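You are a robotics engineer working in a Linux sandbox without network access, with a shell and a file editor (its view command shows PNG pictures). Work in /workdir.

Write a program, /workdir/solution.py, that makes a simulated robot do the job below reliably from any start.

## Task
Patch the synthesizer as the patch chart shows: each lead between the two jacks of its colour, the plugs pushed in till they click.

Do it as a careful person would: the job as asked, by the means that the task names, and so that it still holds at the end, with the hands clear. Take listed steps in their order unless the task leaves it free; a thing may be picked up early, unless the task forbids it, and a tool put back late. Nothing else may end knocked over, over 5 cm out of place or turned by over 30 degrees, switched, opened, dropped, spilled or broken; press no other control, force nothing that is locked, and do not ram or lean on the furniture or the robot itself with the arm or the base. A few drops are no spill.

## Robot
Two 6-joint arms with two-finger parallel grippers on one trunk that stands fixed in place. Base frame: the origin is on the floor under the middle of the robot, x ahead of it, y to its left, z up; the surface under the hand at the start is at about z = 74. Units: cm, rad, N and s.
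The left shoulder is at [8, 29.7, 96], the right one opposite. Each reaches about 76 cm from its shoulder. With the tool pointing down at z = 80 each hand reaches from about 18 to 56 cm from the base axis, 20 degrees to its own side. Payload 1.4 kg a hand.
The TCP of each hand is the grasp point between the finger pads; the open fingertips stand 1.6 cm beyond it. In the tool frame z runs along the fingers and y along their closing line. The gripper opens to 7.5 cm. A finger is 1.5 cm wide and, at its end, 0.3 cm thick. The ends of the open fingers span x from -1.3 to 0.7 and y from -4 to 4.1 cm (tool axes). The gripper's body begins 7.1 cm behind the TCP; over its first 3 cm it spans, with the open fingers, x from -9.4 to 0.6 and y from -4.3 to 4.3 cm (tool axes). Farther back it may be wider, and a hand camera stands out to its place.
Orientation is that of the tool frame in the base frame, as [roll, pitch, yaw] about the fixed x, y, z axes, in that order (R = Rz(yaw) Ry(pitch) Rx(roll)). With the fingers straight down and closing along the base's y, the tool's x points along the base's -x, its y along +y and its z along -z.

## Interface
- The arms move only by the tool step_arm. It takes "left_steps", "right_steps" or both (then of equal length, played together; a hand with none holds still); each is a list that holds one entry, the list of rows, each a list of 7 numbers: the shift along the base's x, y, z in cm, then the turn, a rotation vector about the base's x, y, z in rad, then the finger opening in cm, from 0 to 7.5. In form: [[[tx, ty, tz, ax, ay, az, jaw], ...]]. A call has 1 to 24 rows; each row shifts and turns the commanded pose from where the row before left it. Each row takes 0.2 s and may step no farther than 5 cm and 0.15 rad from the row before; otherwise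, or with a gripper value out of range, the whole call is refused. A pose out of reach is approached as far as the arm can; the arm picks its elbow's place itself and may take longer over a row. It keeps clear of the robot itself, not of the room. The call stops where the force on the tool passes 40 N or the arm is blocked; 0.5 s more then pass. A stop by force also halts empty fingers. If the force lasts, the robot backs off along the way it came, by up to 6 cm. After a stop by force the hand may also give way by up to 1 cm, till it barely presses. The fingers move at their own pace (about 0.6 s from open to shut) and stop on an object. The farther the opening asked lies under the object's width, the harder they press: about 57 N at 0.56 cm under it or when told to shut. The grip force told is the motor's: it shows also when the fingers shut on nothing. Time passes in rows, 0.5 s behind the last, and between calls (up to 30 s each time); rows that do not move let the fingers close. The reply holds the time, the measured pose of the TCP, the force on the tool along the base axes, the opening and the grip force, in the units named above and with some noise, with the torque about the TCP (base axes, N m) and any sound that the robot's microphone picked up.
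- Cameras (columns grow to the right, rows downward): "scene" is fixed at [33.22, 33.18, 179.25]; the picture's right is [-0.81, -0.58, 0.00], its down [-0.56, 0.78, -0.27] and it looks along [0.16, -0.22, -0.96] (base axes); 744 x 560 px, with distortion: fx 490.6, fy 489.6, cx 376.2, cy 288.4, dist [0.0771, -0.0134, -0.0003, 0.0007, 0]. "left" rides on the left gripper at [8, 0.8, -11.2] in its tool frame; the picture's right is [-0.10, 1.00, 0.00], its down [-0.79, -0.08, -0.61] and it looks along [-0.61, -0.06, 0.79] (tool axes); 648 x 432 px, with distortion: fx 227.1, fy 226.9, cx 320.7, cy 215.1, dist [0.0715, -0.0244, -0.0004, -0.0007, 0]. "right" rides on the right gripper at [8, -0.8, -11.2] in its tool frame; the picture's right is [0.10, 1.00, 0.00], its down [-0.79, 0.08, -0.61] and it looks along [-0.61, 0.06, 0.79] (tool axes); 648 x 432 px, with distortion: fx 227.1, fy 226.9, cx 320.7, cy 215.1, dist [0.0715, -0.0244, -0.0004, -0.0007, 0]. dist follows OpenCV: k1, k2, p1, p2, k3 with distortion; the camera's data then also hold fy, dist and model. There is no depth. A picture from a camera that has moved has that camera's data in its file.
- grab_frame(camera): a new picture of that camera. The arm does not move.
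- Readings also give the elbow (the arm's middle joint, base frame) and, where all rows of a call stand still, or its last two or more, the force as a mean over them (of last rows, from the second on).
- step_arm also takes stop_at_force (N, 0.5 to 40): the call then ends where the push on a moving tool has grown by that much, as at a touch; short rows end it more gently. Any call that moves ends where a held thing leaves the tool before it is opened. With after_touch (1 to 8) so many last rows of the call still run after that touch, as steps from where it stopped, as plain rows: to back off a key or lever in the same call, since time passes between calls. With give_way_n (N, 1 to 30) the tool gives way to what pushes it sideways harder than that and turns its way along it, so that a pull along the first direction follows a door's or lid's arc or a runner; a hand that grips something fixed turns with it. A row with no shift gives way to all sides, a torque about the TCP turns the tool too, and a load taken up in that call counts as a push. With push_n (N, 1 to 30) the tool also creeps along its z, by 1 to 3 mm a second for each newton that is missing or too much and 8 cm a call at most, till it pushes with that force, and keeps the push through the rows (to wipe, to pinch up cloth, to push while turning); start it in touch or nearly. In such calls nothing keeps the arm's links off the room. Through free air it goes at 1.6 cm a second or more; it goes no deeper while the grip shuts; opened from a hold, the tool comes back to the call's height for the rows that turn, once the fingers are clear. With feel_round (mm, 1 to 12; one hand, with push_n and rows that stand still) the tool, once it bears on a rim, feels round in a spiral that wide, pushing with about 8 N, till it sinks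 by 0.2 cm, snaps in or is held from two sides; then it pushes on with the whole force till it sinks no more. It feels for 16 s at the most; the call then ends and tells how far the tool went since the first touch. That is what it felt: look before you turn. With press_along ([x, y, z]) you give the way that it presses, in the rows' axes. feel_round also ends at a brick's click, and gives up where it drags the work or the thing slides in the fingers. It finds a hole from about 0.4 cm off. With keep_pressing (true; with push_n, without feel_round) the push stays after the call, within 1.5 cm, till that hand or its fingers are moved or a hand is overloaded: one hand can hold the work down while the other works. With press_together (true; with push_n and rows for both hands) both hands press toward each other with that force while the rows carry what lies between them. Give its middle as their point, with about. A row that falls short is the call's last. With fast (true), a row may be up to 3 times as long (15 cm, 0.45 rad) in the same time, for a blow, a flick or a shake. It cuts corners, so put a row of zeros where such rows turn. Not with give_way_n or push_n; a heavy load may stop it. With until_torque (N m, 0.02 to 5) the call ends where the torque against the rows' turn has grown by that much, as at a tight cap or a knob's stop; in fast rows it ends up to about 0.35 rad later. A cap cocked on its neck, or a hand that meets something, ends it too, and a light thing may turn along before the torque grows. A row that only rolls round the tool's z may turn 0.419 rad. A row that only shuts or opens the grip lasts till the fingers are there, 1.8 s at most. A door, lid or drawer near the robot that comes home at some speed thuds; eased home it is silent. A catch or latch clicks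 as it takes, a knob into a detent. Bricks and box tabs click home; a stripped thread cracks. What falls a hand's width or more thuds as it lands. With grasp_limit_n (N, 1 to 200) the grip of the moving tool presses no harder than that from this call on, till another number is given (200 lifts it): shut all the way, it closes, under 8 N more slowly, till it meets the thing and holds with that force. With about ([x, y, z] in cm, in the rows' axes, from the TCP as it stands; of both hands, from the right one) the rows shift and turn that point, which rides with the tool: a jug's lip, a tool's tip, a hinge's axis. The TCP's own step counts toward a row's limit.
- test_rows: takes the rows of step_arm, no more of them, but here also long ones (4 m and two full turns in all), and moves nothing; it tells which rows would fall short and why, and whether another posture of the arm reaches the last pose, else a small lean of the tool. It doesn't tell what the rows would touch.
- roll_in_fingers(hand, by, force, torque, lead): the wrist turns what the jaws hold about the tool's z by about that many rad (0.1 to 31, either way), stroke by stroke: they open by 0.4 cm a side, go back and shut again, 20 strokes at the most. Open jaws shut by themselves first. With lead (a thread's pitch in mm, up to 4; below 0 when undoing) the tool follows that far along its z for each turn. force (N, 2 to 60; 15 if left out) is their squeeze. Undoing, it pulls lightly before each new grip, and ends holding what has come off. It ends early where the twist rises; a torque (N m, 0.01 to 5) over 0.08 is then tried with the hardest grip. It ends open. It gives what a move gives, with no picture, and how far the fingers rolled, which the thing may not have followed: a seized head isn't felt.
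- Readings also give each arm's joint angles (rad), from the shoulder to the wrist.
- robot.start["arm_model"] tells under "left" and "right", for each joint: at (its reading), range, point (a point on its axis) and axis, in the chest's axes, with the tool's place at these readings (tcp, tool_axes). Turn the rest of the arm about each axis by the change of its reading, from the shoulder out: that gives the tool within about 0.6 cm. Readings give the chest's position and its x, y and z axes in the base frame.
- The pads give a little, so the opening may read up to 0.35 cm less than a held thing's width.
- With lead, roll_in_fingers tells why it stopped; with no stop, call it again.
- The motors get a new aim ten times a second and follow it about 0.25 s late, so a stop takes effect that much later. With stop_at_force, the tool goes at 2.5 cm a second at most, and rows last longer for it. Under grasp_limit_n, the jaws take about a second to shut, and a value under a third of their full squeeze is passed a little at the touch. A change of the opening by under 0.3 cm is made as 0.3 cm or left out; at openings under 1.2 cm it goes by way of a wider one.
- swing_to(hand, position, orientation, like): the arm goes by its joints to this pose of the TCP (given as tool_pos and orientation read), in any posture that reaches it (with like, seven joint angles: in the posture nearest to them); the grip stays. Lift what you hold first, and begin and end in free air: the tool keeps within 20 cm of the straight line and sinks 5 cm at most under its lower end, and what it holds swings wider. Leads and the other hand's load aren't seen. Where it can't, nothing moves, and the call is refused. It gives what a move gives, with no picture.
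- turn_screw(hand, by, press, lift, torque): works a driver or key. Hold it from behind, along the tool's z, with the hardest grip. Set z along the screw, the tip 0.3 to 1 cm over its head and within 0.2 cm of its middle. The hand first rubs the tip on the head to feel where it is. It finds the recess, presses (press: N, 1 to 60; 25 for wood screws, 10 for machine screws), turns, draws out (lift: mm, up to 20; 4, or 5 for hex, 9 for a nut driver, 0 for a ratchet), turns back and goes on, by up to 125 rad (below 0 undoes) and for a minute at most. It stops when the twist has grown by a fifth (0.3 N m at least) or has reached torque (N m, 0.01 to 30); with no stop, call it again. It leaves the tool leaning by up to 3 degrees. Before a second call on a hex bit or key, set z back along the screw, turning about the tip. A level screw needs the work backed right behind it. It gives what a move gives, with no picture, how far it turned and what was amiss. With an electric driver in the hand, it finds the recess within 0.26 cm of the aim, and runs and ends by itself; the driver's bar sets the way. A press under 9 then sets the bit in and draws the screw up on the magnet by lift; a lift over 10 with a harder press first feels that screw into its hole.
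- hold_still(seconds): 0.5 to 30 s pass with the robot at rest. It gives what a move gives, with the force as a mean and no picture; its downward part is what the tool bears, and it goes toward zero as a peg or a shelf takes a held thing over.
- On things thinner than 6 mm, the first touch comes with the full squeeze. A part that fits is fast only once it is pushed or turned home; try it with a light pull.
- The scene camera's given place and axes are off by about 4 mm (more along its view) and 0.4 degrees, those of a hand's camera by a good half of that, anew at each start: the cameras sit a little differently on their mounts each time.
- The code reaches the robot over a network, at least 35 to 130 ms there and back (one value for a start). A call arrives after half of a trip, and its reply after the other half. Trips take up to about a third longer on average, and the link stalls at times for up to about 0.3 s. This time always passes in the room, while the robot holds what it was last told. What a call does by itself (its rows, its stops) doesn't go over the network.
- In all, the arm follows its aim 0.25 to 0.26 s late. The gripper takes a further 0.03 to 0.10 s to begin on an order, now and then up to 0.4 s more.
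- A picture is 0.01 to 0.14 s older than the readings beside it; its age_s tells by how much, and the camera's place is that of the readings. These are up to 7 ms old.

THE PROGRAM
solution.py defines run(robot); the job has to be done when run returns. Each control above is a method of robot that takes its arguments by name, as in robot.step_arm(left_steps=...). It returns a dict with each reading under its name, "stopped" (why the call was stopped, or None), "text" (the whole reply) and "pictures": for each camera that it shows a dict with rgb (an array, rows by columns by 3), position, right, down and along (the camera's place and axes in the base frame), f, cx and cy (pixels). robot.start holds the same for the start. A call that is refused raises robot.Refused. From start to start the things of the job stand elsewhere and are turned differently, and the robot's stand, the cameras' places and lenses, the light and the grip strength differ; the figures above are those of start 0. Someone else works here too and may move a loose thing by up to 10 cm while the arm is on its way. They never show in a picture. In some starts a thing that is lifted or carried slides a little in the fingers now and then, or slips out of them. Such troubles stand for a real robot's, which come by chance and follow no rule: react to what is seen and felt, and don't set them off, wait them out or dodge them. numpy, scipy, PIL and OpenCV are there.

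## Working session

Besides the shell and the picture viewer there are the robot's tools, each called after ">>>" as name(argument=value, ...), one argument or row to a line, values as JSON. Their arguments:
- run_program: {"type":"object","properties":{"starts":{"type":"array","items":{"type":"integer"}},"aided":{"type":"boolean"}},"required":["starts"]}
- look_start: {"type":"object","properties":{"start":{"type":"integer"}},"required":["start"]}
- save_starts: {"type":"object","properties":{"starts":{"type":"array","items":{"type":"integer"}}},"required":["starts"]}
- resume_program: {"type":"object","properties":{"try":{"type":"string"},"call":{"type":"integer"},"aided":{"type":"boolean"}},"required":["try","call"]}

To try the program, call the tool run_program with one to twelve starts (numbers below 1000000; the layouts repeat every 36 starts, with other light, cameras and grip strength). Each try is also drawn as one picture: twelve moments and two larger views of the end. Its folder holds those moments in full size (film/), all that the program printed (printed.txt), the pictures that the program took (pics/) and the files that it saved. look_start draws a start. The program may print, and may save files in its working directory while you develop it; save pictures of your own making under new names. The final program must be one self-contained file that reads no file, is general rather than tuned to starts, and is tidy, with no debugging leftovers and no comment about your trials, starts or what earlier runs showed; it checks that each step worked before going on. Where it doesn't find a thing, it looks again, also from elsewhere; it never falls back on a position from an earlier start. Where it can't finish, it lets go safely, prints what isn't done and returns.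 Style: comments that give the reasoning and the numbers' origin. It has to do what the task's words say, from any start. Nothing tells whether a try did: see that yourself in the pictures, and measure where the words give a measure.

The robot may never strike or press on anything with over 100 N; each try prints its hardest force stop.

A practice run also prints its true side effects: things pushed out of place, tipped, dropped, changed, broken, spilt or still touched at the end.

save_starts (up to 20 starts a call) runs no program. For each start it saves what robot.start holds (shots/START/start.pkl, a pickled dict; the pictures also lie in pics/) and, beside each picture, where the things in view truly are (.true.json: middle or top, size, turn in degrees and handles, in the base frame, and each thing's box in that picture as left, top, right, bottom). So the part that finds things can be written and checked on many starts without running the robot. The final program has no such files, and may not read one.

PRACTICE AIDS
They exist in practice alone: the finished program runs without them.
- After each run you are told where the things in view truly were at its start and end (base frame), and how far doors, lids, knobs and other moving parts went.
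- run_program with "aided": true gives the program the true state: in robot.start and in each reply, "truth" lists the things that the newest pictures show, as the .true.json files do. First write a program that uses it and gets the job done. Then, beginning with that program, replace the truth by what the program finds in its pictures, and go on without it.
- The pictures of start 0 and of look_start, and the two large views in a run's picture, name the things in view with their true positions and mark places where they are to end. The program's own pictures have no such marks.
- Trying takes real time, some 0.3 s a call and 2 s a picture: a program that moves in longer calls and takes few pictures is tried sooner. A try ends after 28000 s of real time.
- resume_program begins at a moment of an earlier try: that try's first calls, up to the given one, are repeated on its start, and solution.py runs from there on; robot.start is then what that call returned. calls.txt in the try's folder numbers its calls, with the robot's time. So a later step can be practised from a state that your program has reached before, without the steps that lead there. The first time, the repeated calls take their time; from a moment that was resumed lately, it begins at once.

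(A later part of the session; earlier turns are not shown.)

```bash
cd /workdir; cat src/h_job.py
```

```text
# ---------------------------------------------------------------- the job

ON_BARREL, ON_PIN = (1.05, 1.5), (0.25, 0.7)    # openings read with a barrel or a pin in the fingers
SURE = 0.88                                     # plugs rate 0.95 or more, look-alikes less than this


def made_out(colour, rating):
    """For a plug that is known to be near. The white one has only its outline to go by."""
    return rating > (0.42 if colour == 'white' else 0.65)


def between(value, limits):
    return limits[0] < value < limits[1]


class Job:
    def __init__(self, rig):
        self.rig = rig
        self.hands = list(rig.hands.values())
        self.panel = self.chart = None
        self.patch = {}     # colour: its two jacks
        self.seated = {}    # jack: the colour of the plug that has clicked into it
        self.searches = 0

    def other(self, hand):
        return self.rig.hands[OTHER[hand.name]]

    def spot(self, jack):
        return self.panel.at(jack_place(jack))

    def lean_for(self, hand, colour):
        return needed_lean(hand, [self.spot(jack) for jack in self.patch[colour]])

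    def inserters(self, colour):
        """The hands that reach both jacks without leaning far, else the one that leans less."""
        leans = {hand: self.lean_for(hand, colour) for hand in self.hands}
        return [hand for hand in self.hands if leans[hand] <= max(rad(33), min(leans.values()))]

    def release(self, hand, jaw):
        self.rig.grip(hand, jaw)
        hand.plug = hand.hold = None

    def back_off(self, hand, distance):
        self.rig.go({hand: hand.aim.shifted(-distance * hand.aim.R[:, 2])}, speed=12)

    # ------------------------------------------------------------ the chart

    def read_patch(self):
        for x, z, lean in ((-2, 28, 45), (-6, 30, 50), (2, 26, 55)):
            for hand in sorted(self.hands, key=lambda hand: -SIDE[hand.name] * self.panel.p[1]):
                pose = Pose(self.panel.p + [x, 0, z], tool(0, rad(lean)))
                if hand.leeway(pose) < 0.05:
                    continue
                self.rig.move({hand: pose}, speed=30, straight=False)
                view = self.rig.look(hand)
                park(self.rig)
                score, self.chart = search_chart(view, self.panel)
                patch = read_chart(view, self.chart) if score > 0.4 else None
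                if patch:
                    return patch
        raise Trouble('the chart cannot be read')

    # ------------------------------------------------------------ picking a lead up

    def lying(self, view, colour, centre, size):
        found = lying_plugs(view, colour, centre, size, outlines(view, self.panel, self.chart))
        log('lying', colour, [(round(r, 2), p.middle) for r, p in found[:4]])
        return [plug for rating, plug in found if rating > SURE]

    def best_pick(self, plugs, hands, preferred):
        def room(points):
            return room_for(points, self.panel, self.chart, self.seated)

        plans = [(*plan_pick(hand, plug, room), hand, plug) for hand in hands for plug in plugs]
        plans = [plan for plan in plans if plan[1]]
        return min(plans, key=lambda plan: plan[0] + 1.5 * (plan[2] not in preferred))[1:] if plans else None

    def search_lead(self, colour):
        """A plan for picking the lead up, from the scene camera or else from the hands' cameras."""
        stands = [None] + [(hand, *at) for at in ((32, 24, 0), (42, 24, 18), (36, 6, 5)) for hand in self.hands]
        for k in range(len(stands)):
            stand = stands[(k + self.searches) % len(stands)]
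            park(self.rig, *[hand for hand in self.hands if not stand or hand is not stand[0]])
            if stand:
                self.rig.go({stand[0]: lookout(*stand)}, speed=30, straight=False)
            plugs = self.lying(self.rig.look(stand and stand[0]), colour, np.array([46, self.panel.p[1]]), 90)
            plan = self.best_pick(plugs, self.hands, self.inserters(colour))
            if plan:
                self.searches += k + 1    # should this come to nothing, the next search begins elsewhere
                return plan
        raise Trouble('no plug is to be seen within reach')

    def pick(self, colour):
        """Takes a plug off the table, across its barrel, and lifts the lead clear."""
        rig = self.rig
        pose, hand, plug = self.search_lead(colour)
        park(rig, self.other(hand))
        hand.jaw = PICK_JAW
        above = pose.shifted(-PICK_BACK * pose.R[:, 2])
        rig.go({hand: above}, straight=False, bows={hand: 12 * UP})
        for _ in range(4):
            plugs = self.lying(rig.look(hand), colour, plug.middle, 28)
            same = [seen for seen in plugs if norm(seen.middle - plug.middle) < 2]
            plan = self.best_pick(same, [hand], []) or self.best_pick(plugs, [hand], [])
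            if not plan:
                raise Trouble('the plug is not where it was seen')
            pose, _, plug = plan
            change, above = above.to(pose.shifted(-PICK_BACK * pose.R[:, 2])), pose.shifted(-PICK_BACK * pose.R[:, 2])
            if norm(change[:3]) < 2.5 and norm(change[3:]) < 0.45:
                break
            rig.go({hand: above}, speed=12)
        near = pose.shifted(-2.5 * pose.R[:, 2])
        rig.go({hand: near}, speed=10)
        rig.settle(hand, near, 0.2)
        rig.go({hand: hand.aim.shifted(pose.p - hand.pose.p)}, speed=4)
        rig.grip(hand, 0)
        log('picked', hand.width, hand.pose.local(plug.middle))
        if not between(hand.width, ON_BARREL):
            self.release(hand, PICK_JAW)
            raise Trouble('the fingers missed the barrel')
        hand.plug, hand.hold = flat(plug.under(hand.pose.inverse())), 'across'
        self.searches = 0
        self.back_off(hand, 4)

    def lift(self, hand):
        """Straight up, till the free plug is above the patched cables."""
        heading = bearing(hand.name, hand.pose.p)
        out = np.clip(norm((hand.pose.p - shoulder(hand.name))[:2]), 36, 58)
        self.rig.go({hand: Pose(shoulder(hand.name) + out * level(heading) + 34 * UP, tool(heading, rad(95)))})

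    # ------------------------------------------------------------ regripping in the air

    def watch(self, hand, colour, guess, doubt, count):
        """A hanging plug's mean pose over a swing and how far it swings, or None."""
        views = []
        for _ in range(count):
            views.append(self.rig.look(hand))
            time.sleep(0.8 / count)
        fits = [fit_plug([Sight(view, colour, guess.middle)], guess, doubt) for view in views]
        log('watch', [(round(r, 2), p.middle, p.way) for p, r in fits])
        trace(views, fits, guess)
        plugs = [plug for plug, rating in fits if made_out(colour, rating)]
        if len(plugs) < count:
            return None
        mean = Plug(np.mean([plug.middle for plug in plugs], 0), np.mean([plug.way for plug in plugs], 0))
        return mean, max(norm((plug.tip - mean.tip)[:2]) for plug in plugs)

    def catch(self, holder, colour):
        """The other hand catches the plug that hangs from the holder, by its pin."""
        rig, hand = self.rig, self.other(holder)
        pose = offering(holder)
        expected = Plug(hanging(holder.plug.under(pose)), -UP)
        heading = bearing(hand.name, expected.middle)
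        hand.jaw = 5
        if holder.pose.p[2] < 120:
            self.lift(holder)
        rig.go({holder: pose, hand: facing(hand, expected.middle, 24)}, gently=True)
        for aside in (0, 0, 0.3, -0.3):
            if aside:
                rig.go({hand: facing(hand, expected.middle, 24, heading + aside)})
            seen = self.watch(hand, colour, expected, doubts([2.5, 2.5, 1.5], [0.2, 0.2, 0]), 2)
            if seen:
                break
            rig.wait(5)
        else:
            raise Trouble('the hanging plug is not to be seen')
        plug, swing = seen
        R = tool(heading, rad(115))
        for _ in range(5):
            rig.go({hand: placed(R, pin_grip().tip, plug.tip - (5.5 + min(swing, 3)) * level(heading))}, speed=10)
            seen = self.watch(hand, colour, plug, doubts([1.5, 1.5, 0.15], [0.1, 0.1, 0]), 3)
            if not seen:
                raise Trouble('the hanging plug was lost from sight')
            plug, swing = seen
            log('swing', swing)
            if swing > 0.3:
                rig.wait(SWING_DECAY * np.log(swing / 0.25))
            if swing < 0.7:
                break
        pose = placed(R, pin_grip().tip, plug.tip)
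        rig.go({hand: pose}, speed=6)
        rig.settle(hand, pose, 0.2)
        rig.grip(hand, 0)
        log('caught', hand.width)
        if not between(hand.width, ON_PIN):
            self.release(hand, 5)
            raise Trouble('the fingers missed the pin')
        hand.plug, hand.hold = flat(plug.under(hand.pose.inverse())), 'pin'

    def passing_place(self, taker, colour):
        """High up, where the free plug hangs clear, or above the plug that is in its jack."""
        for jack in self.patch[colour]:
            if jack in self.seated:
                return np.array([max(self.spot(jack)[0], 39), self.spot(jack)[1], PANEL_Z + 21])
        return np.array([41, 3 * SIDE[taker.name], 125.])

    def let_go(self, hand, colour):
        """Lowers the hand's plug to where it will hang from the other hand, and lets it go there."""
        holder = self.other(hand)
        grip = barrel_grip(self.lean_for(hand, colour))
        giving = handover(hand, holder, self.passing_place(hand, colour), grip, holder.plug)[1]
        spot = hanging(holder.plug.under(giving)) + 4 * UP
        heading = bearing(hand.name, spot)
        self.rig.go({holder: giving, hand: placed(tool(heading, rad(75)), hand.plug.middle, spot - level(heading))},
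                    bows={hand: -13 * level(heading)})
        self.release(hand, 4)
        self.rig.go({hand: hand.aim.shifted(-9 * level(heading) + 2 * UP)})

    def take(self, hand, colour):
        """Takes the plug that the other hand holds by the pin: by its barrel, from behind."""
        rig, holder = self.rig, self.other(hand)
        grip = barrel_grip(self.lean_for(hand, colour))
        pose, giving = handover(hand, holder, self.passing_place(hand, colour), grip, holder.plug)
        side, plug = pose.R[:, 1], holder.plug.under(giving)
        hand.jaw = 3.4
        # From straight behind the cable hides the plug in part, so the first look is from the side.
        heading = np.arctan2(plug.way[1], plug.way[0]) + SIDE[hand.name] * rad(35)
        rig.go({hand: facing(hand, plug.middle, 23, heading), holder: giving})
        sights = []
        for back in (5, 0):
            view, guess, axes = rig.look(hand), holder.plug.under(holder.pose), holder.pose.R
            sights.append(Sight(view, colour, guess.middle, (1.8, 8)))
            plug, rating = fit_plug(sights, guess, doubts([0.6, 0.3, 0.6], [0.15, 0.03, 0.15], axes, axes))
            log('in holder', round(rating, 2), holder.pose.local(plug.middle), holder.plug.middle, plug.way @ axes, holder.plug.way)
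            trace([sight.view for sight in sights], [(plug, rating)] * 2, guess)
            if not made_out(colour, rating):
                raise Trouble('the offered plug is not to be seen')
            pose = plug.frame(side) * grip.frame(Y).inverse()
            rig.go({hand: pose.shifted(-back * plug.way)}, speed=12 if back else 5, bows={hand: -0.4 * back * plug.way})
        rig.settle(hand, pose, 0.12)
        held = flat(plug.under(hand.pose.inverse()))
        rig.grip(hand, 0)
        log('taken', hand.width, held.tip, held.way, grip.tip)
        if not between(hand.width, ON_BARREL):
            self.release(hand, 3.4)
            raise Trouble('the fingers missed the barrel')
        hand.plug, hand.hold = held, 'barrel'
        self.release(holder, 3)
        self.back_off(holder, 8)

    def inspect(self, hand, colour, spot):
        """Shows the held plug to the other hand's camera, above the spot, and fits it to both views."""
        rig, helper = self.rig, self.other(hand)
        place = np.array([max(spot[0], 39), spot[1], PANEL_Z + 23])
        pose = handover(hand, helper, place, hand.plug, pin_grip())[0]
        rig.go({hand: pose, helper: beside(helper, spot, 103)})
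        plug = hand.plug.under(pose)
        heading = np.arctan2(plug.way[1], plug.way[0]) + SIDE[hand.name] * rad(100)
        rig.go({helper: facing(helper, plug.tip, 24, heading)})
        views, guess, axes = [rig.look(hand), rig.look(helper)], hand.plug.under(hand.pose), hand.pose.R
        plug, rating = fit_plug([Sight(view, colour, guess.middle, (0, 3.8)) for view in views], guess,
                                doubts([0.5, 0.1, 0.5], [0.15, 0.02, 0.15], axes, axes))
        trace(views, [(plug, rating)] * len(views), guess)
        log('inspected', round(rating, 2), hand.pose.local(plug.tip), hand.plug.tip, plug.way @ axes, hand.plug.way)
        if made_out(colour, rating):
            hand.plug = flat(plug.under(hand.pose.inverse()))
        rig.go({helper: beside(helper, spot, 103)})

    def slide(self, hand, colour, view):
        """How far the held plug lies from where it is thought to be, across the camera's line of sight."""
        guess = hand.plug.under(view.tool)
        plug, rating = fit_plug([Sight(view, colour, guess.middle, (0, 6.2))], guess,
                                doubts([0.25, 0.25, 0], [0, 0, 0], ray_axes(view, guess.middle)), 500)
        trace([view], [(plug, rating)], guess)
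        log('slide', round(rating, 2), (plug.middle - guess.middle) @ view.tool.R)
        return (plug.middle - guess.middle) @ view.tool.R

    # ------------------------------------------------------------ plugging in

    def drift(self, hand, view):
        """How far the held plug's tip truly lies from where the arm puts it, by the jacks in view."""
        seen = fit_panel(view, self.panel, (0.5, 0.02))
        if seen is None:
            log('no panel')
            return np.zeros(3)
        drift = (seen[0].pose * hand.mount.inverse()).at(hand.plug.tip) - view.tool.at(hand.plug.tip)
        log('drift', len(seen[1]), drift)
        return drift

    def insert(self, hand, colour):
        rig, helper = self.rig, self.other(hand)
        jack = max((jack for jack in self.patch[colour] if jack not in self.seated),
                   key=lambda jack: norm(self.spot(jack) - shoulder(hand.name)))
        spot, heading = self.spot(jack), bearing(hand.name, self.spot(jack))
        if hand.pose.p[2] > 125:
            rig.go({hand: Pose(spot + 45 * UP - 4 * level(heading), tool(heading, rad(80))), helper: beside(helper, spot, 113)})
            rig.go({hand: placed(tool(heading, rad(50)), hand.plug.tip, spot + 17 * UP), helper: beside(helper, spot, 103)})
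        doubted = False
        for _ in range(5):
            if doubted:
                self.inspect(hand, colour, spot)
            aside = beside(helper, spot, 98) if helper.hold else beside(helper, spot + 12 * SIDE[helper.name] * Y, 106)
            rig.go({hand: upright(hand, hand.plug, spot + 9 * UP), helper: aside})
            rig.go({hand: upright(hand, hand.plug, spot + 2.5 * UP)}, speed=10)
            view = rig.look(hand)
            slide = self.slide(hand, colour, view)
            if norm(slide) > 0.3 and not doubted:
                doubted = True
                rig.go({hand: hand.aim.shifted(6 * UP)})
                continue
            hand.plug = Plug(hand.plug.middle + slide * min(1, 0.2 / max(norm(slide), 0.01)), hand.plug.way)
            aim = spot - self.drift(hand, view)
            pose = upright(hand, hand.plug, aim + 0.6 * UP)
            rig.go({hand: pose}, speed=4)
            rig.settle(hand, pose, 0.15)
            log('before push', hand.pose.at(hand.plug.tip) - aim)
            rig.send({hand: [hand.aim] * 2}, push_n=22, feel_round=5, press_along=[0, 0, -1])
            log('pushed', hand.pose.at(hand.plug.tip) - aim, rig.heard)
            if 'snap' not in rig.heard and hand.pose.at(hand.plug.tip)[2] < aim[2] - 1:
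                rig.send({hand: [hand.aim] * 12}, push_n=30, press_along=[0, 0, -1])
                log('pushed again', hand.pose.at(hand.plug.tip) - aim, rig.heard)
            if 'snap' in rig.heard:
                self.seated[jack] = colour
                self.release(hand, 2.8)
                rig.go({hand: hand.aim.shifted(7 * UP)}, speed=10)
                return
            doubted = True
            rig.go({hand: upright(hand, hand.plug, aim + 3 * UP)}, speed=6)
            rig.go({hand: upright(hand, hand.plug, aim + 9 * UP)})
        raise Trouble(f'the plug does not click into {jack_name(jack)}')

    def unplug(self, colour):
        """Draws a lead's first plug again: its second one can be caught only while it hangs."""
        rig, hand = self.rig, self.inserters(colour)[0]
        jack = next(jack for jack in self.patch[colour] if jack in self.seated)
        grip, spot = barrel_grip(self.lean_for(hand, colour)), self.spot(jack) - PIN_LENGTH * UP
        park(rig, self.other(hand))
        hand.jaw, hand.plug = 3, grip
        rig.go({hand: upright(hand, grip, spot + 20 * UP)}, straight=False, bows={hand: 8 * UP})
        rig.go({hand: upright(hand, grip, spot + 6 * UP)})
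        pose = upright(hand, grip, spot - self.drift(hand, rig.look(hand)))
        rig.go({hand: pose}, speed=5)
        rig.settle(hand, pose, 0.15)
        rig.grip(hand, 0)
        if not between(hand.width, ON_BARREL):
            self.release(hand, 3)
            raise Trouble('the fingers missed the barrel')
        hand.hold = 'barrel'
        del self.seated[jack]
        rig.go({hand: hand.aim.shifted(7 * UP)}, speed=3)

    # ------------------------------------------------------------ one lead

    def step(self, colour):
        """Does what comes next for this lead, going by what the hands hold."""
        holds = {hand.hold: hand for hand in self.hands}
        busy = [hand for hand in self.hands if hand.hold]
        first_in = any(jack in self.seated for jack in self.patch[colour])
        inserters = self.inserters(colour)
        if not busy:
            (self.unplug if first_in else self.pick)(colour)
        elif 'barrel' in holds and (first_in or 'pin' in holds):
            self.insert(holds['barrel'], colour)
        elif len(busy) == 2:
            self.let_go(holds.get('across') or inserters[0], colour)
        elif 'pin' in holds and (first_in or holds[None] in inserters):
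            self.take(holds[None], colour)
        else:
            self.catch(busy[0], colour)

    def recover(self):
        """Finds out what the hands still hold and takes them clear of the work."""
        rig = self.rig
        rig.wait(1)
        for hand in self.hands:
            if not (hand.hold and hand.width > ON_PIN[0]):
                self.release(hand, max(hand.jaw, 3))
            back = 0 if hand.hold or hand.pose.p[2] < 95 else 7
            pose = hand.pose.shifted(np.clip(92 - hand.pose.p[2], 0, 8) * UP - back * hand.pose.R[:, 2])
            if hand.leeway(pose) > 0.02:
                rig.move({hand: pose}, speed=8)

    def patch_lead(self, colour):
        troubles = 0
        while not all(jack in self.seated for jack in self.patch[colour]):
            try:
                mark(self, colour)
                self.step(colour)
            except Trouble as trouble:
                print(f'{colour} lead: {trouble}')
                troubles += 1
                if troubles > 4:
                    raise
                self.recover()
```

```bash
cd /workdir; cat src/b_panel.py src/c_plug.py
```

```text
# ---------------------------------------------------------------- the panel
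# Panel frame: origin amid the jacks, x toward the knobs, y to the left. Sizes as measured on
# rectified pictures of the synthesizer: jacks 4.4 by 4.0 cm apart, rings 1.9 cm across.

PANEL_Z = TABLE + 5.1
FAR, NEAR, HALF = 12.0, -7.0, 14.5
MODULES = ['SEQ', 'OSC', 'LFO', 'ENV', 'FILTER', 'AMP']
LABELS = [['PITCH', 'WIDTH', 'SINE', 'GATE', 'CUT', 'IN'],
          ['GATE', 'OUT', 'RAMP', 'OUT', 'IN', 'PAN'],
          ['TICK', 'PITCH', 'SYNC', 'FLIP', 'OUT', 'LEVEL']]
GRID = [(col, row) for row in range(3) for col in range(6)]


def jack_place(jack):
    return np.array([4.0 * (1 - jack[1]), 4.4 * (2.5 - jack[0]), 0.])


def jack_name(jack):
    return f'{MODULES[jack[0]]} {LABELS[jack[1]][jack[0]]}'


def panel_pose(x, y, yaw, z=PANEL_Z):
    return Pose([x, y, z], rot_z(yaw))


def panel_drawing(scale):
    """The red channel of the panel, its words drawn as bars of their length."""
    k = 40
    image = np.full((int((FAR - NEAR) * k), int(2 * HALF * k)), 55, np.uint8)

    def px(x, y):
        return int(round((HALF - y) * k - .5)), int(round((FAR - x) * k - .5))

    for s in (1, -1):
        cv2.rectangle(image, px(FAR, HALF * s), px(NEAR, 13.4 * s), 120, -1)
    for col, row in GRID:
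        x, y, _ = jack_place((col, row))
        word = 0.26 * len(LABELS[row][col])
        cv2.circle(image, px(x, y), int(0.95 * k), 135, -1)
        cv2.circle(image, px(x, y), int(0.35 * k), 25, -1)
        cv2.rectangle(image, px(x - 1.2, y + word), px(x - 1.85, y - word), 150, -1)
        if row == 0:
            word = 0.27 * len(MODULES[col]) + 0.15
            cv2.rectangle(image, px(7.1, y + 2.1), px(5.55, y - 2.1), 215, -1)
            cv2.rectangle(image, px(6.7, y + word), px(5.95, y - word), 165, -1)
            cv2.circle(image, px(10.1, y), int(0.95 * k), 25, -1)
    return cv2.resize(image, None, fx=scale / k, fy=scale / k, interpolation=cv2.INTER_AREA)


def detail(grey, fine, coarse):
    """Band-passed log brightness, which is the same in any light."""
    g = np.log(grey.astype(np.float32) + 25)
    return cv2.GaussianBlur(g, (0, 0), fine) - cv2.GaussianBlur(g, (0, 0), coarse)


def best_match(image, template):
    """Correlation, row and column of the template's best place; 0 if that lies on the rim."""
    grain = 0.01 * (np.indices(image.shape).sum(0) % 2)    # so that a blank area matches nothing
    m = cv2.matchTemplate(np.float32(image + grain), template, cv2.TM_CCOEFF_NORMED)
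    _, score, _, (col, row) = cv2.minMaxLoc(m)
    if not (0 < col < m.shape[1] - 1 and 0 < row < m.shape[0] - 1):
        return 0., row, col

    def vertex(a, b, c):
        return 0.5 * (a - c) / min(a - 2 * b + c, -1e-9)

    return score, row + vertex(*m[row - 1:row + 2, col]), col + vertex(*m[row, col - 1:col + 2])


def search_panel(view):
    """The synthesizer anywhere on the table before the robot: correlation and pose."""
    scale, template = 4, detail(panel_drawing(4), 0.8, 4)
    best = (0., None)
    for yaw in rad(np.arange(-40, 41, 2.)):
        frame = panel_pose(46, 0, yaw)
        image = view.plan(frame, (38, 52), (72, 104), scale)[..., 0]
        score, row, col = best_match(detail(image, 0.6, 4), template)
        if score > best[0]:
            best = score, Pose(frame.at([38 - row / scale - FAR, 52 - col / scale - HALF, 0]), frame.R)
    return best


def aim_roughly(view, panel):
    """Corrects a hand camera's pose that may be off by up to 9 degrees, on the whole panel."""
    scale = 3
    template = detail(panel_drawing(scale), 0.7, 3)[4 * scale:]    # without the knobs, which stand up
    soft = cv2.GaussianBlur(view.rgb[..., 0], (0, 0), 1)
    best = (-1., view)
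    for a in range(-9, 10, 3):
        for b in range(-9, 10, 3):
            for c in range(-9, 10, 3):
                trial = view.moved(view.pose.nudged(np.r_[0, 0, 0, rad([a, b, c])]))
                image = trial.plan(panel, (FAR - 4 + 7, HALF + 7), (15 + 14, 2 * HALF + 14), scale, soft)
                score, row, col = best_match(detail(image, 0.5, 3), template)
                if score > best[0]:
                    shift = panel.R @ [row / scale - 7, col / scale - 7, 0]
                    best = score, trial.moved(trial.pose.shifted(shift))
    return best[1]


PANEL_DETAIL = detail(panel_drawing(10), 1.0, 12)


def ring_drawing():
    r = np.hypot(*np.mgrid[-12:13, -12:13]) / 10
    grey = 52 + 78 * np.clip((0.95 - r) * 10 + .5, 0, 1) - 110 * np.clip((0.35 - r) * 10 + .5, 0, 1)
    return cv2.GaussianBlur(grey.astype(np.float32), (0, 0), 1.0)


def find_marks(view, panel, reach, rings_only):
    """Panel points and their pixels: jacks with their labels and the gaps in the name strip,
    or, free of any error in the drawn words, the rings alone."""
    image = detail(view.plan(panel, (FAR + 2, HALF + 2), (FAR - NEAR + 4, 2 * HALF + 4), 10)[..., 0], 0.7, 12)
    spots = [(jack_place(j), (12, 12, 12) if rings_only else (13, 20, 17)) for j in GRID]
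    if not rings_only:
        spots += [(np.array([6.3, 4.4 * k, 0]), (13, 13, 20)) for k in range(-2, 3)]
    n, ring = int(reach * 10), ring_drawing()
    points, pixels = [], []
    for place, (up, down, side) in spots:
        r, c = int((FAR - place[0]) * 10), int((HALF - place[1]) * 10)
        template = ring if rings_only else PANEL_DETAIL[r - up:r + down + 1, c - side:c + side + 1]
        score, row, col = best_match(image[r + 20 - up - n:r + 21 + down + n,
                                           c + 20 - side - n:c + 21 + side + n], template)
        start = np.array([FAR - (r + .5) / 10, HALF - (c + .5) / 10, 0]) if rings_only else place
        pixel = view.pixel(panel.at(start - [(row - n) / 10, (col - n) / 10, 0]))
        if score > 0.55 and view.inside(pixel, 6):
            points.append(place)
            pixels.append(pixel)
    return np.array(points), np.array(pixels)


def whole(seen):
    """Whether a fit has jacks in all rows and columns, so that it can't be one jack aside."""
    return seen is not None and len(seen[1]) >= 10 and (np.ptp(seen[1], axis=0)[:2] > [7, 21]).all()


def fit_panel(view, panel, slack):
    """Refits the camera's pose to the panel; slack is its doubt in cm and rad.
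    Gives the refitted view and the rings that agree with it, or None."""
    weight = 0.3 / np.repeat(slack, 3)
    x = np.zeros(6)
    for reach, rings_only in ((1.4, False), (0.8, False), (0.4, True)):
        points, pixels = find_marks(view.moved(view.pose.nudged(x)), panel, reach, rings_only)
        if len(points) < 4:
            return None

        def misfit(x):
            return np.r_[(view.moved(view.pose.nudged(x)).pixel(panel.at(points)) - pixels).ravel(), x * weight]

        for loss in ('soft_l1', 'cauchy'):
            x = least_squares(misfit, x, loss=loss, f_scale=0.7, x_scale=np.repeat(slack, 3), max_nfev=30).x
    good = np.linalg.norm(misfit(x)[:-6].reshape(-1, 2), axis=1) < 1
    return (view.moved(view.pose.nudged(x)), points[good], pixels[good]) if good.sum() >= 4 else None


# ---------------------------------------------------------------- plugs in pictures
# Measured on close pictures: a pin 3 cm long and 0.6 thick, a barrel 3 cm long and 1.4 thick,
# then a tapered sleeve of 1.2 cm.

PIN_LENGTH, TO_MIDDLE, BARREL_RADIUS = 3.0, 4.5, 0.7

# Each lead's chroma (red against green, yellow against blue, in log units) beside the table's.
HUES = {'red': (0.67, 0.46), 'orange': (0.40, 0.74), 'yellow': (0.12, 0.87), 'green': (-0.39, 0.17),
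        'blue': (-0.23, -0.60), 'purple': (0.27, -0.37), 'pink': (0.33, 0.02), 'white': (0.03, 0.04)}
TO_TONES = np.array([[1, 1, 1], [1, -1, 0], [1, 1, -2]]) / np.array([[3], [2 ** .5], [6 ** .5]])


class Plug:
    """A plug by the middle of its barrel and the way that its pin points."""

    def __init__(self, middle, way):
        self.middle, self.way = np.asarray(middle, float), unit(way)

    @property
    def tip(self):
        return self.middle + TO_MIDDLE * self.way

    def under(self, pose):
        return Plug(pose.at(self.middle), pose.R @ self.way)

    def frame(self, side):
        """Origin at the tip, z along the pin, y as near as may be to `side`."""
        x = unit(np.cross(side, self.way))
        return Pose(self.tip, np.array([x, np.cross(self.way, x), self.way]).T)


def tones(rgb):
    """Log brightness and chroma."""
    return cv2.transform(np.log(rgb.astype(np.float32) + 10), TO_TONES)


def hue_of(chroma):
    return min(HUES, key=lambda name: norm(chroma - HUES[name]))


def likeness(tone, colour, ground, strict):
    """From 0 to 1, how much pixels look like the lead; ground is the tone of what lies behind."""
    chroma, hue = tone[..., 1:], np.array(HUES[colour], np.float32)
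    if colour == 'white':
        pale = np.clip(2 - np.linalg.norm(chroma - hue, axis=-1) / (0.13 if strict else 0.2), 0, 1)
        return pale * np.clip((tone[..., 0] - ground) / 0.25, 0, 1)
    along = chroma @ hue / (hue @ hue)
    aside = np.abs(chroma @ np.array([-hue[1], hue[0]]) / (hue @ hue)) / np.maximum(along, 0.1)
    return np.clip(along / 0.3 - 1, 0, 1) * np.clip(2 - aside / (0.25 if strict else 0.45), 0, 1)


def probe_weights():
    """Points of a plug's outline and inside as mixes of the pixels of three places on its axis
    (0.3, 3 and 6 cm from the tip) and of steps of 1 cm aside, ahead and ahead as foreshortened."""
    def mix(s, aside=0., ahead=0., bulge=0., place=1.):
        t = (s - 0.3) / 2.7 if s < 3 else (s - 3) / 3
        share = [1 - t, t, 0] if s < 3 else [0, 1 - t, t]
        return np.outer([place, aside, ahead, bulge], share).ravel()

    rim = [(0.3, 0, 0.3, 0, 0, 1)] * 2    # from the tip, aside, ahead, bulge, normal aside, normal ahead
    for k in (1, -1):
        rim += [(0.3, 0.21 * k, 0.21, 0, 0.7 * k, 0.7)]
        rim += [(s, 0.3 * k, 0, 0, k, 0) for s in (0.5, 1., 1.5, 2.1)]
        rim += [(3., a * k, 0, (0.49 - a * a) ** .5, 0.2 * k, 1) for a in (0.42, 0.52)]
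        rim += [(s, 0.7 * k, 0, 0, k, 0) for s in (3.2, 3.6, 4.1, 4.6, 5.2, 5.8)]
        rim += [(6., a * k, 0, -(0.49 - a * a) ** .5, 0.2 * k, -1) for a in (0.52, 0.58)]
        rim += [(7., 0.32 * k, 0, 0, k, 0)]
    fill = [(s, a, 1) for s in (3.3, 4.1, 4.9, 5.7) for a in (-0.45, 0, 0.45)] + [(6.7, 0, 1), (7.3, 0, 1)]
    fill += [(s, a, -1) for s in (3.3, 4.5, 5.7) for a in (-1.05, 1.05)]
    fill += [(s, 0, -2) for s in (0.6, 1.2, 1.8)] + [(7.2, a, -1) for a in (-0.7, 0.7)]
    return (np.array([r[0] for r in rim]), np.array([mix(*r[:4]) for r in rim]),
            np.array([mix(r[0], r[4], r[5], place=0) for r in rim]),
            np.array([f[0] for f in fill]), np.array([mix(*f[:2]) for f in fill]), np.array([f[2] for f in fill]))


RIM_AT, RIM, RIM_NORMAL, FILL_AT, FILL, FILL_SIGN = probe_weights()


def probe(image, uv):
    uv = np.clip(uv, -9, 9999).astype(np.float32)
    return cv2.remap(image, uv[..., 0], uv[..., 1], cv2.INTER_LINEAR, borderMode=cv2.BORDER_REPLICATE)


class Sight:
    """Rates poses of a plug on one picture, by the edges along its outline and by its colour.
    `shown` is the stretch of the plug, in cm from its tip, that no fingers hide."""

    def __init__(self, view, colour, near, shown=(0, 8), strict=False):
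        self.view = view
        self.scale = view.f[0] / max(view.pose.local(near)[2], 3)
        self.tone = tones(cv2.GaussianBlur(view.rgb, (0, 0), 0.6)) - np.float32([0, *view.grey])
        self.sharp = self.tone * np.float32([1, 1.3, 1.3])
        self.soft = cv2.GaussianBlur(self.sharp, (0, 0), max(0.6, 0.12 * self.scale))
        ring = near + 3 * np.array([view.pose.R @ level(a) for a in np.arange(0, 6.2, 0.2)])
        ground = np.percentile(probe(self.tone, view.pixel(ring[None]))[0, :, 0], 60)
        self.like = likeness(self.tone, colour, ground, strict).astype(np.float32)
        self.rim = (RIM_AT >= shown[0]) & (RIM_AT <= shown[1])
        self.fill = (FILL_AT >= shown[0]) & (FILL_AT <= shown[1])

    def anchors(self, middles, ways):
        axis = middles[:, None] + ways[:, None] * (TO_MIDDLE - np.array([0.3, 3., 6.]))[:, None]
        ray = unit(axis - self.view.pose.p)
        aside = unit(np.cross(ways[:, None], ray))
        at, right, ahead = self.view.pixel(np.stack([axis, axis + 0.5 * aside, axis + 0.5 * np.cross(ray, aside)]))
        slant = np.abs((ray * ways[:, None]).sum(-1, keepdims=True))
        return np.concatenate([at, 2 * (right - at), 2 * (ahead - at), 2 * (ahead - at) * slant], 1)

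    def parts(self, middles, ways, fine=True):
        anchors = self.anchors(middles, ways)
        reach = max(0.9 / self.scale, 0.07) if fine else max(1.2 / self.scale, 0.2)
        image = self.sharp if fine else self.soft
        inner, outer = (probe(image, (RIM + k * reach * RIM_NORMAL)[self.rim] @ anchors) for k in (-1, 1))
        edges = np.sqrt(np.minimum(np.linalg.norm(inner - outer, axis=-1), 0.7))
        like, sign = probe(self.like, FILL[self.fill] @ anchors), FILL_SIGN[self.fill]
        return edges, like @ (sign / (sign > 0).sum())

    def rate(self, middles, ways, fine=True):
        edges, colour = self.parts(middles, ways, fine)
        return edges.mean(1) + 0.5 * colour

    def chroma(self, plug):
        uv = FILL[FILL_SIGN > 0] @ self.anchors(plug.middle[None], plug.way[None])
        return np.median(probe(self.tone, uv)[0, :, 1:], 0)


def doubts(shift, lean, shift_axes=np.eye(3), lean_axes=np.eye(3)):
    """Standard deviations of a plug's middle (cm) and of its way (rad) along the columns of the axes."""
    return np.block([[shift_axes * shift, np.zeros((3, 3))], [np.zeros((3, 3)), lean_axes * lean]])


def ray_axes(view, point):
    """Axes of which the third runs from the camera to the point."""
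    return Plug(point, point - view.pose.p).frame(view.pose.R[:, 0]).R


def fit_plug(sights, guess, doubt, tries=5000):
    """The plug's pose that suits all sights and the guess best, and its mean rating. Many poses
    are drawn round the guess; the best are then mixed, which follows the long ridge in depth."""
    rng = np.random.default_rng(0)

    def poses(z):
        x = z @ doubt.T
        return guess.middle + x[:, :3], unit(guess.way + x[:, 3:])

    def merit(z, fine):
        return sum(sight.rate(*poses(z), fine) for sight in sights) - 0.006 * (z ** 2).sum(1)

    z = rng.normal(size=(tries, 6)) * 1.2
    jitter = np.array([0.3] * 3 + [0.1] * 3) / np.maximum(np.linalg.norm(doubt, axis=0), [0.3] * 3 + [0.1] * 3)
    for k in range(16):
        best = z[np.argsort(-merit(z, k > 4))[:40 if k < 6 else 20]]
        a, b, c = best[rng.integers(len(best), size=(3, 400))]
        z = np.vstack([best, a + (b - c) * rng.uniform(0, 0.9, (400, 1))
                       + rng.normal(size=(400, 6)) * jitter * 0.75 ** k])
    middle, way = poses(best[:5].mean(0, keepdims=True))
    return Plug(middle[0], way[0]), float(np.mean([sight.rate(middle, way)[0] for sight in sights]))
```

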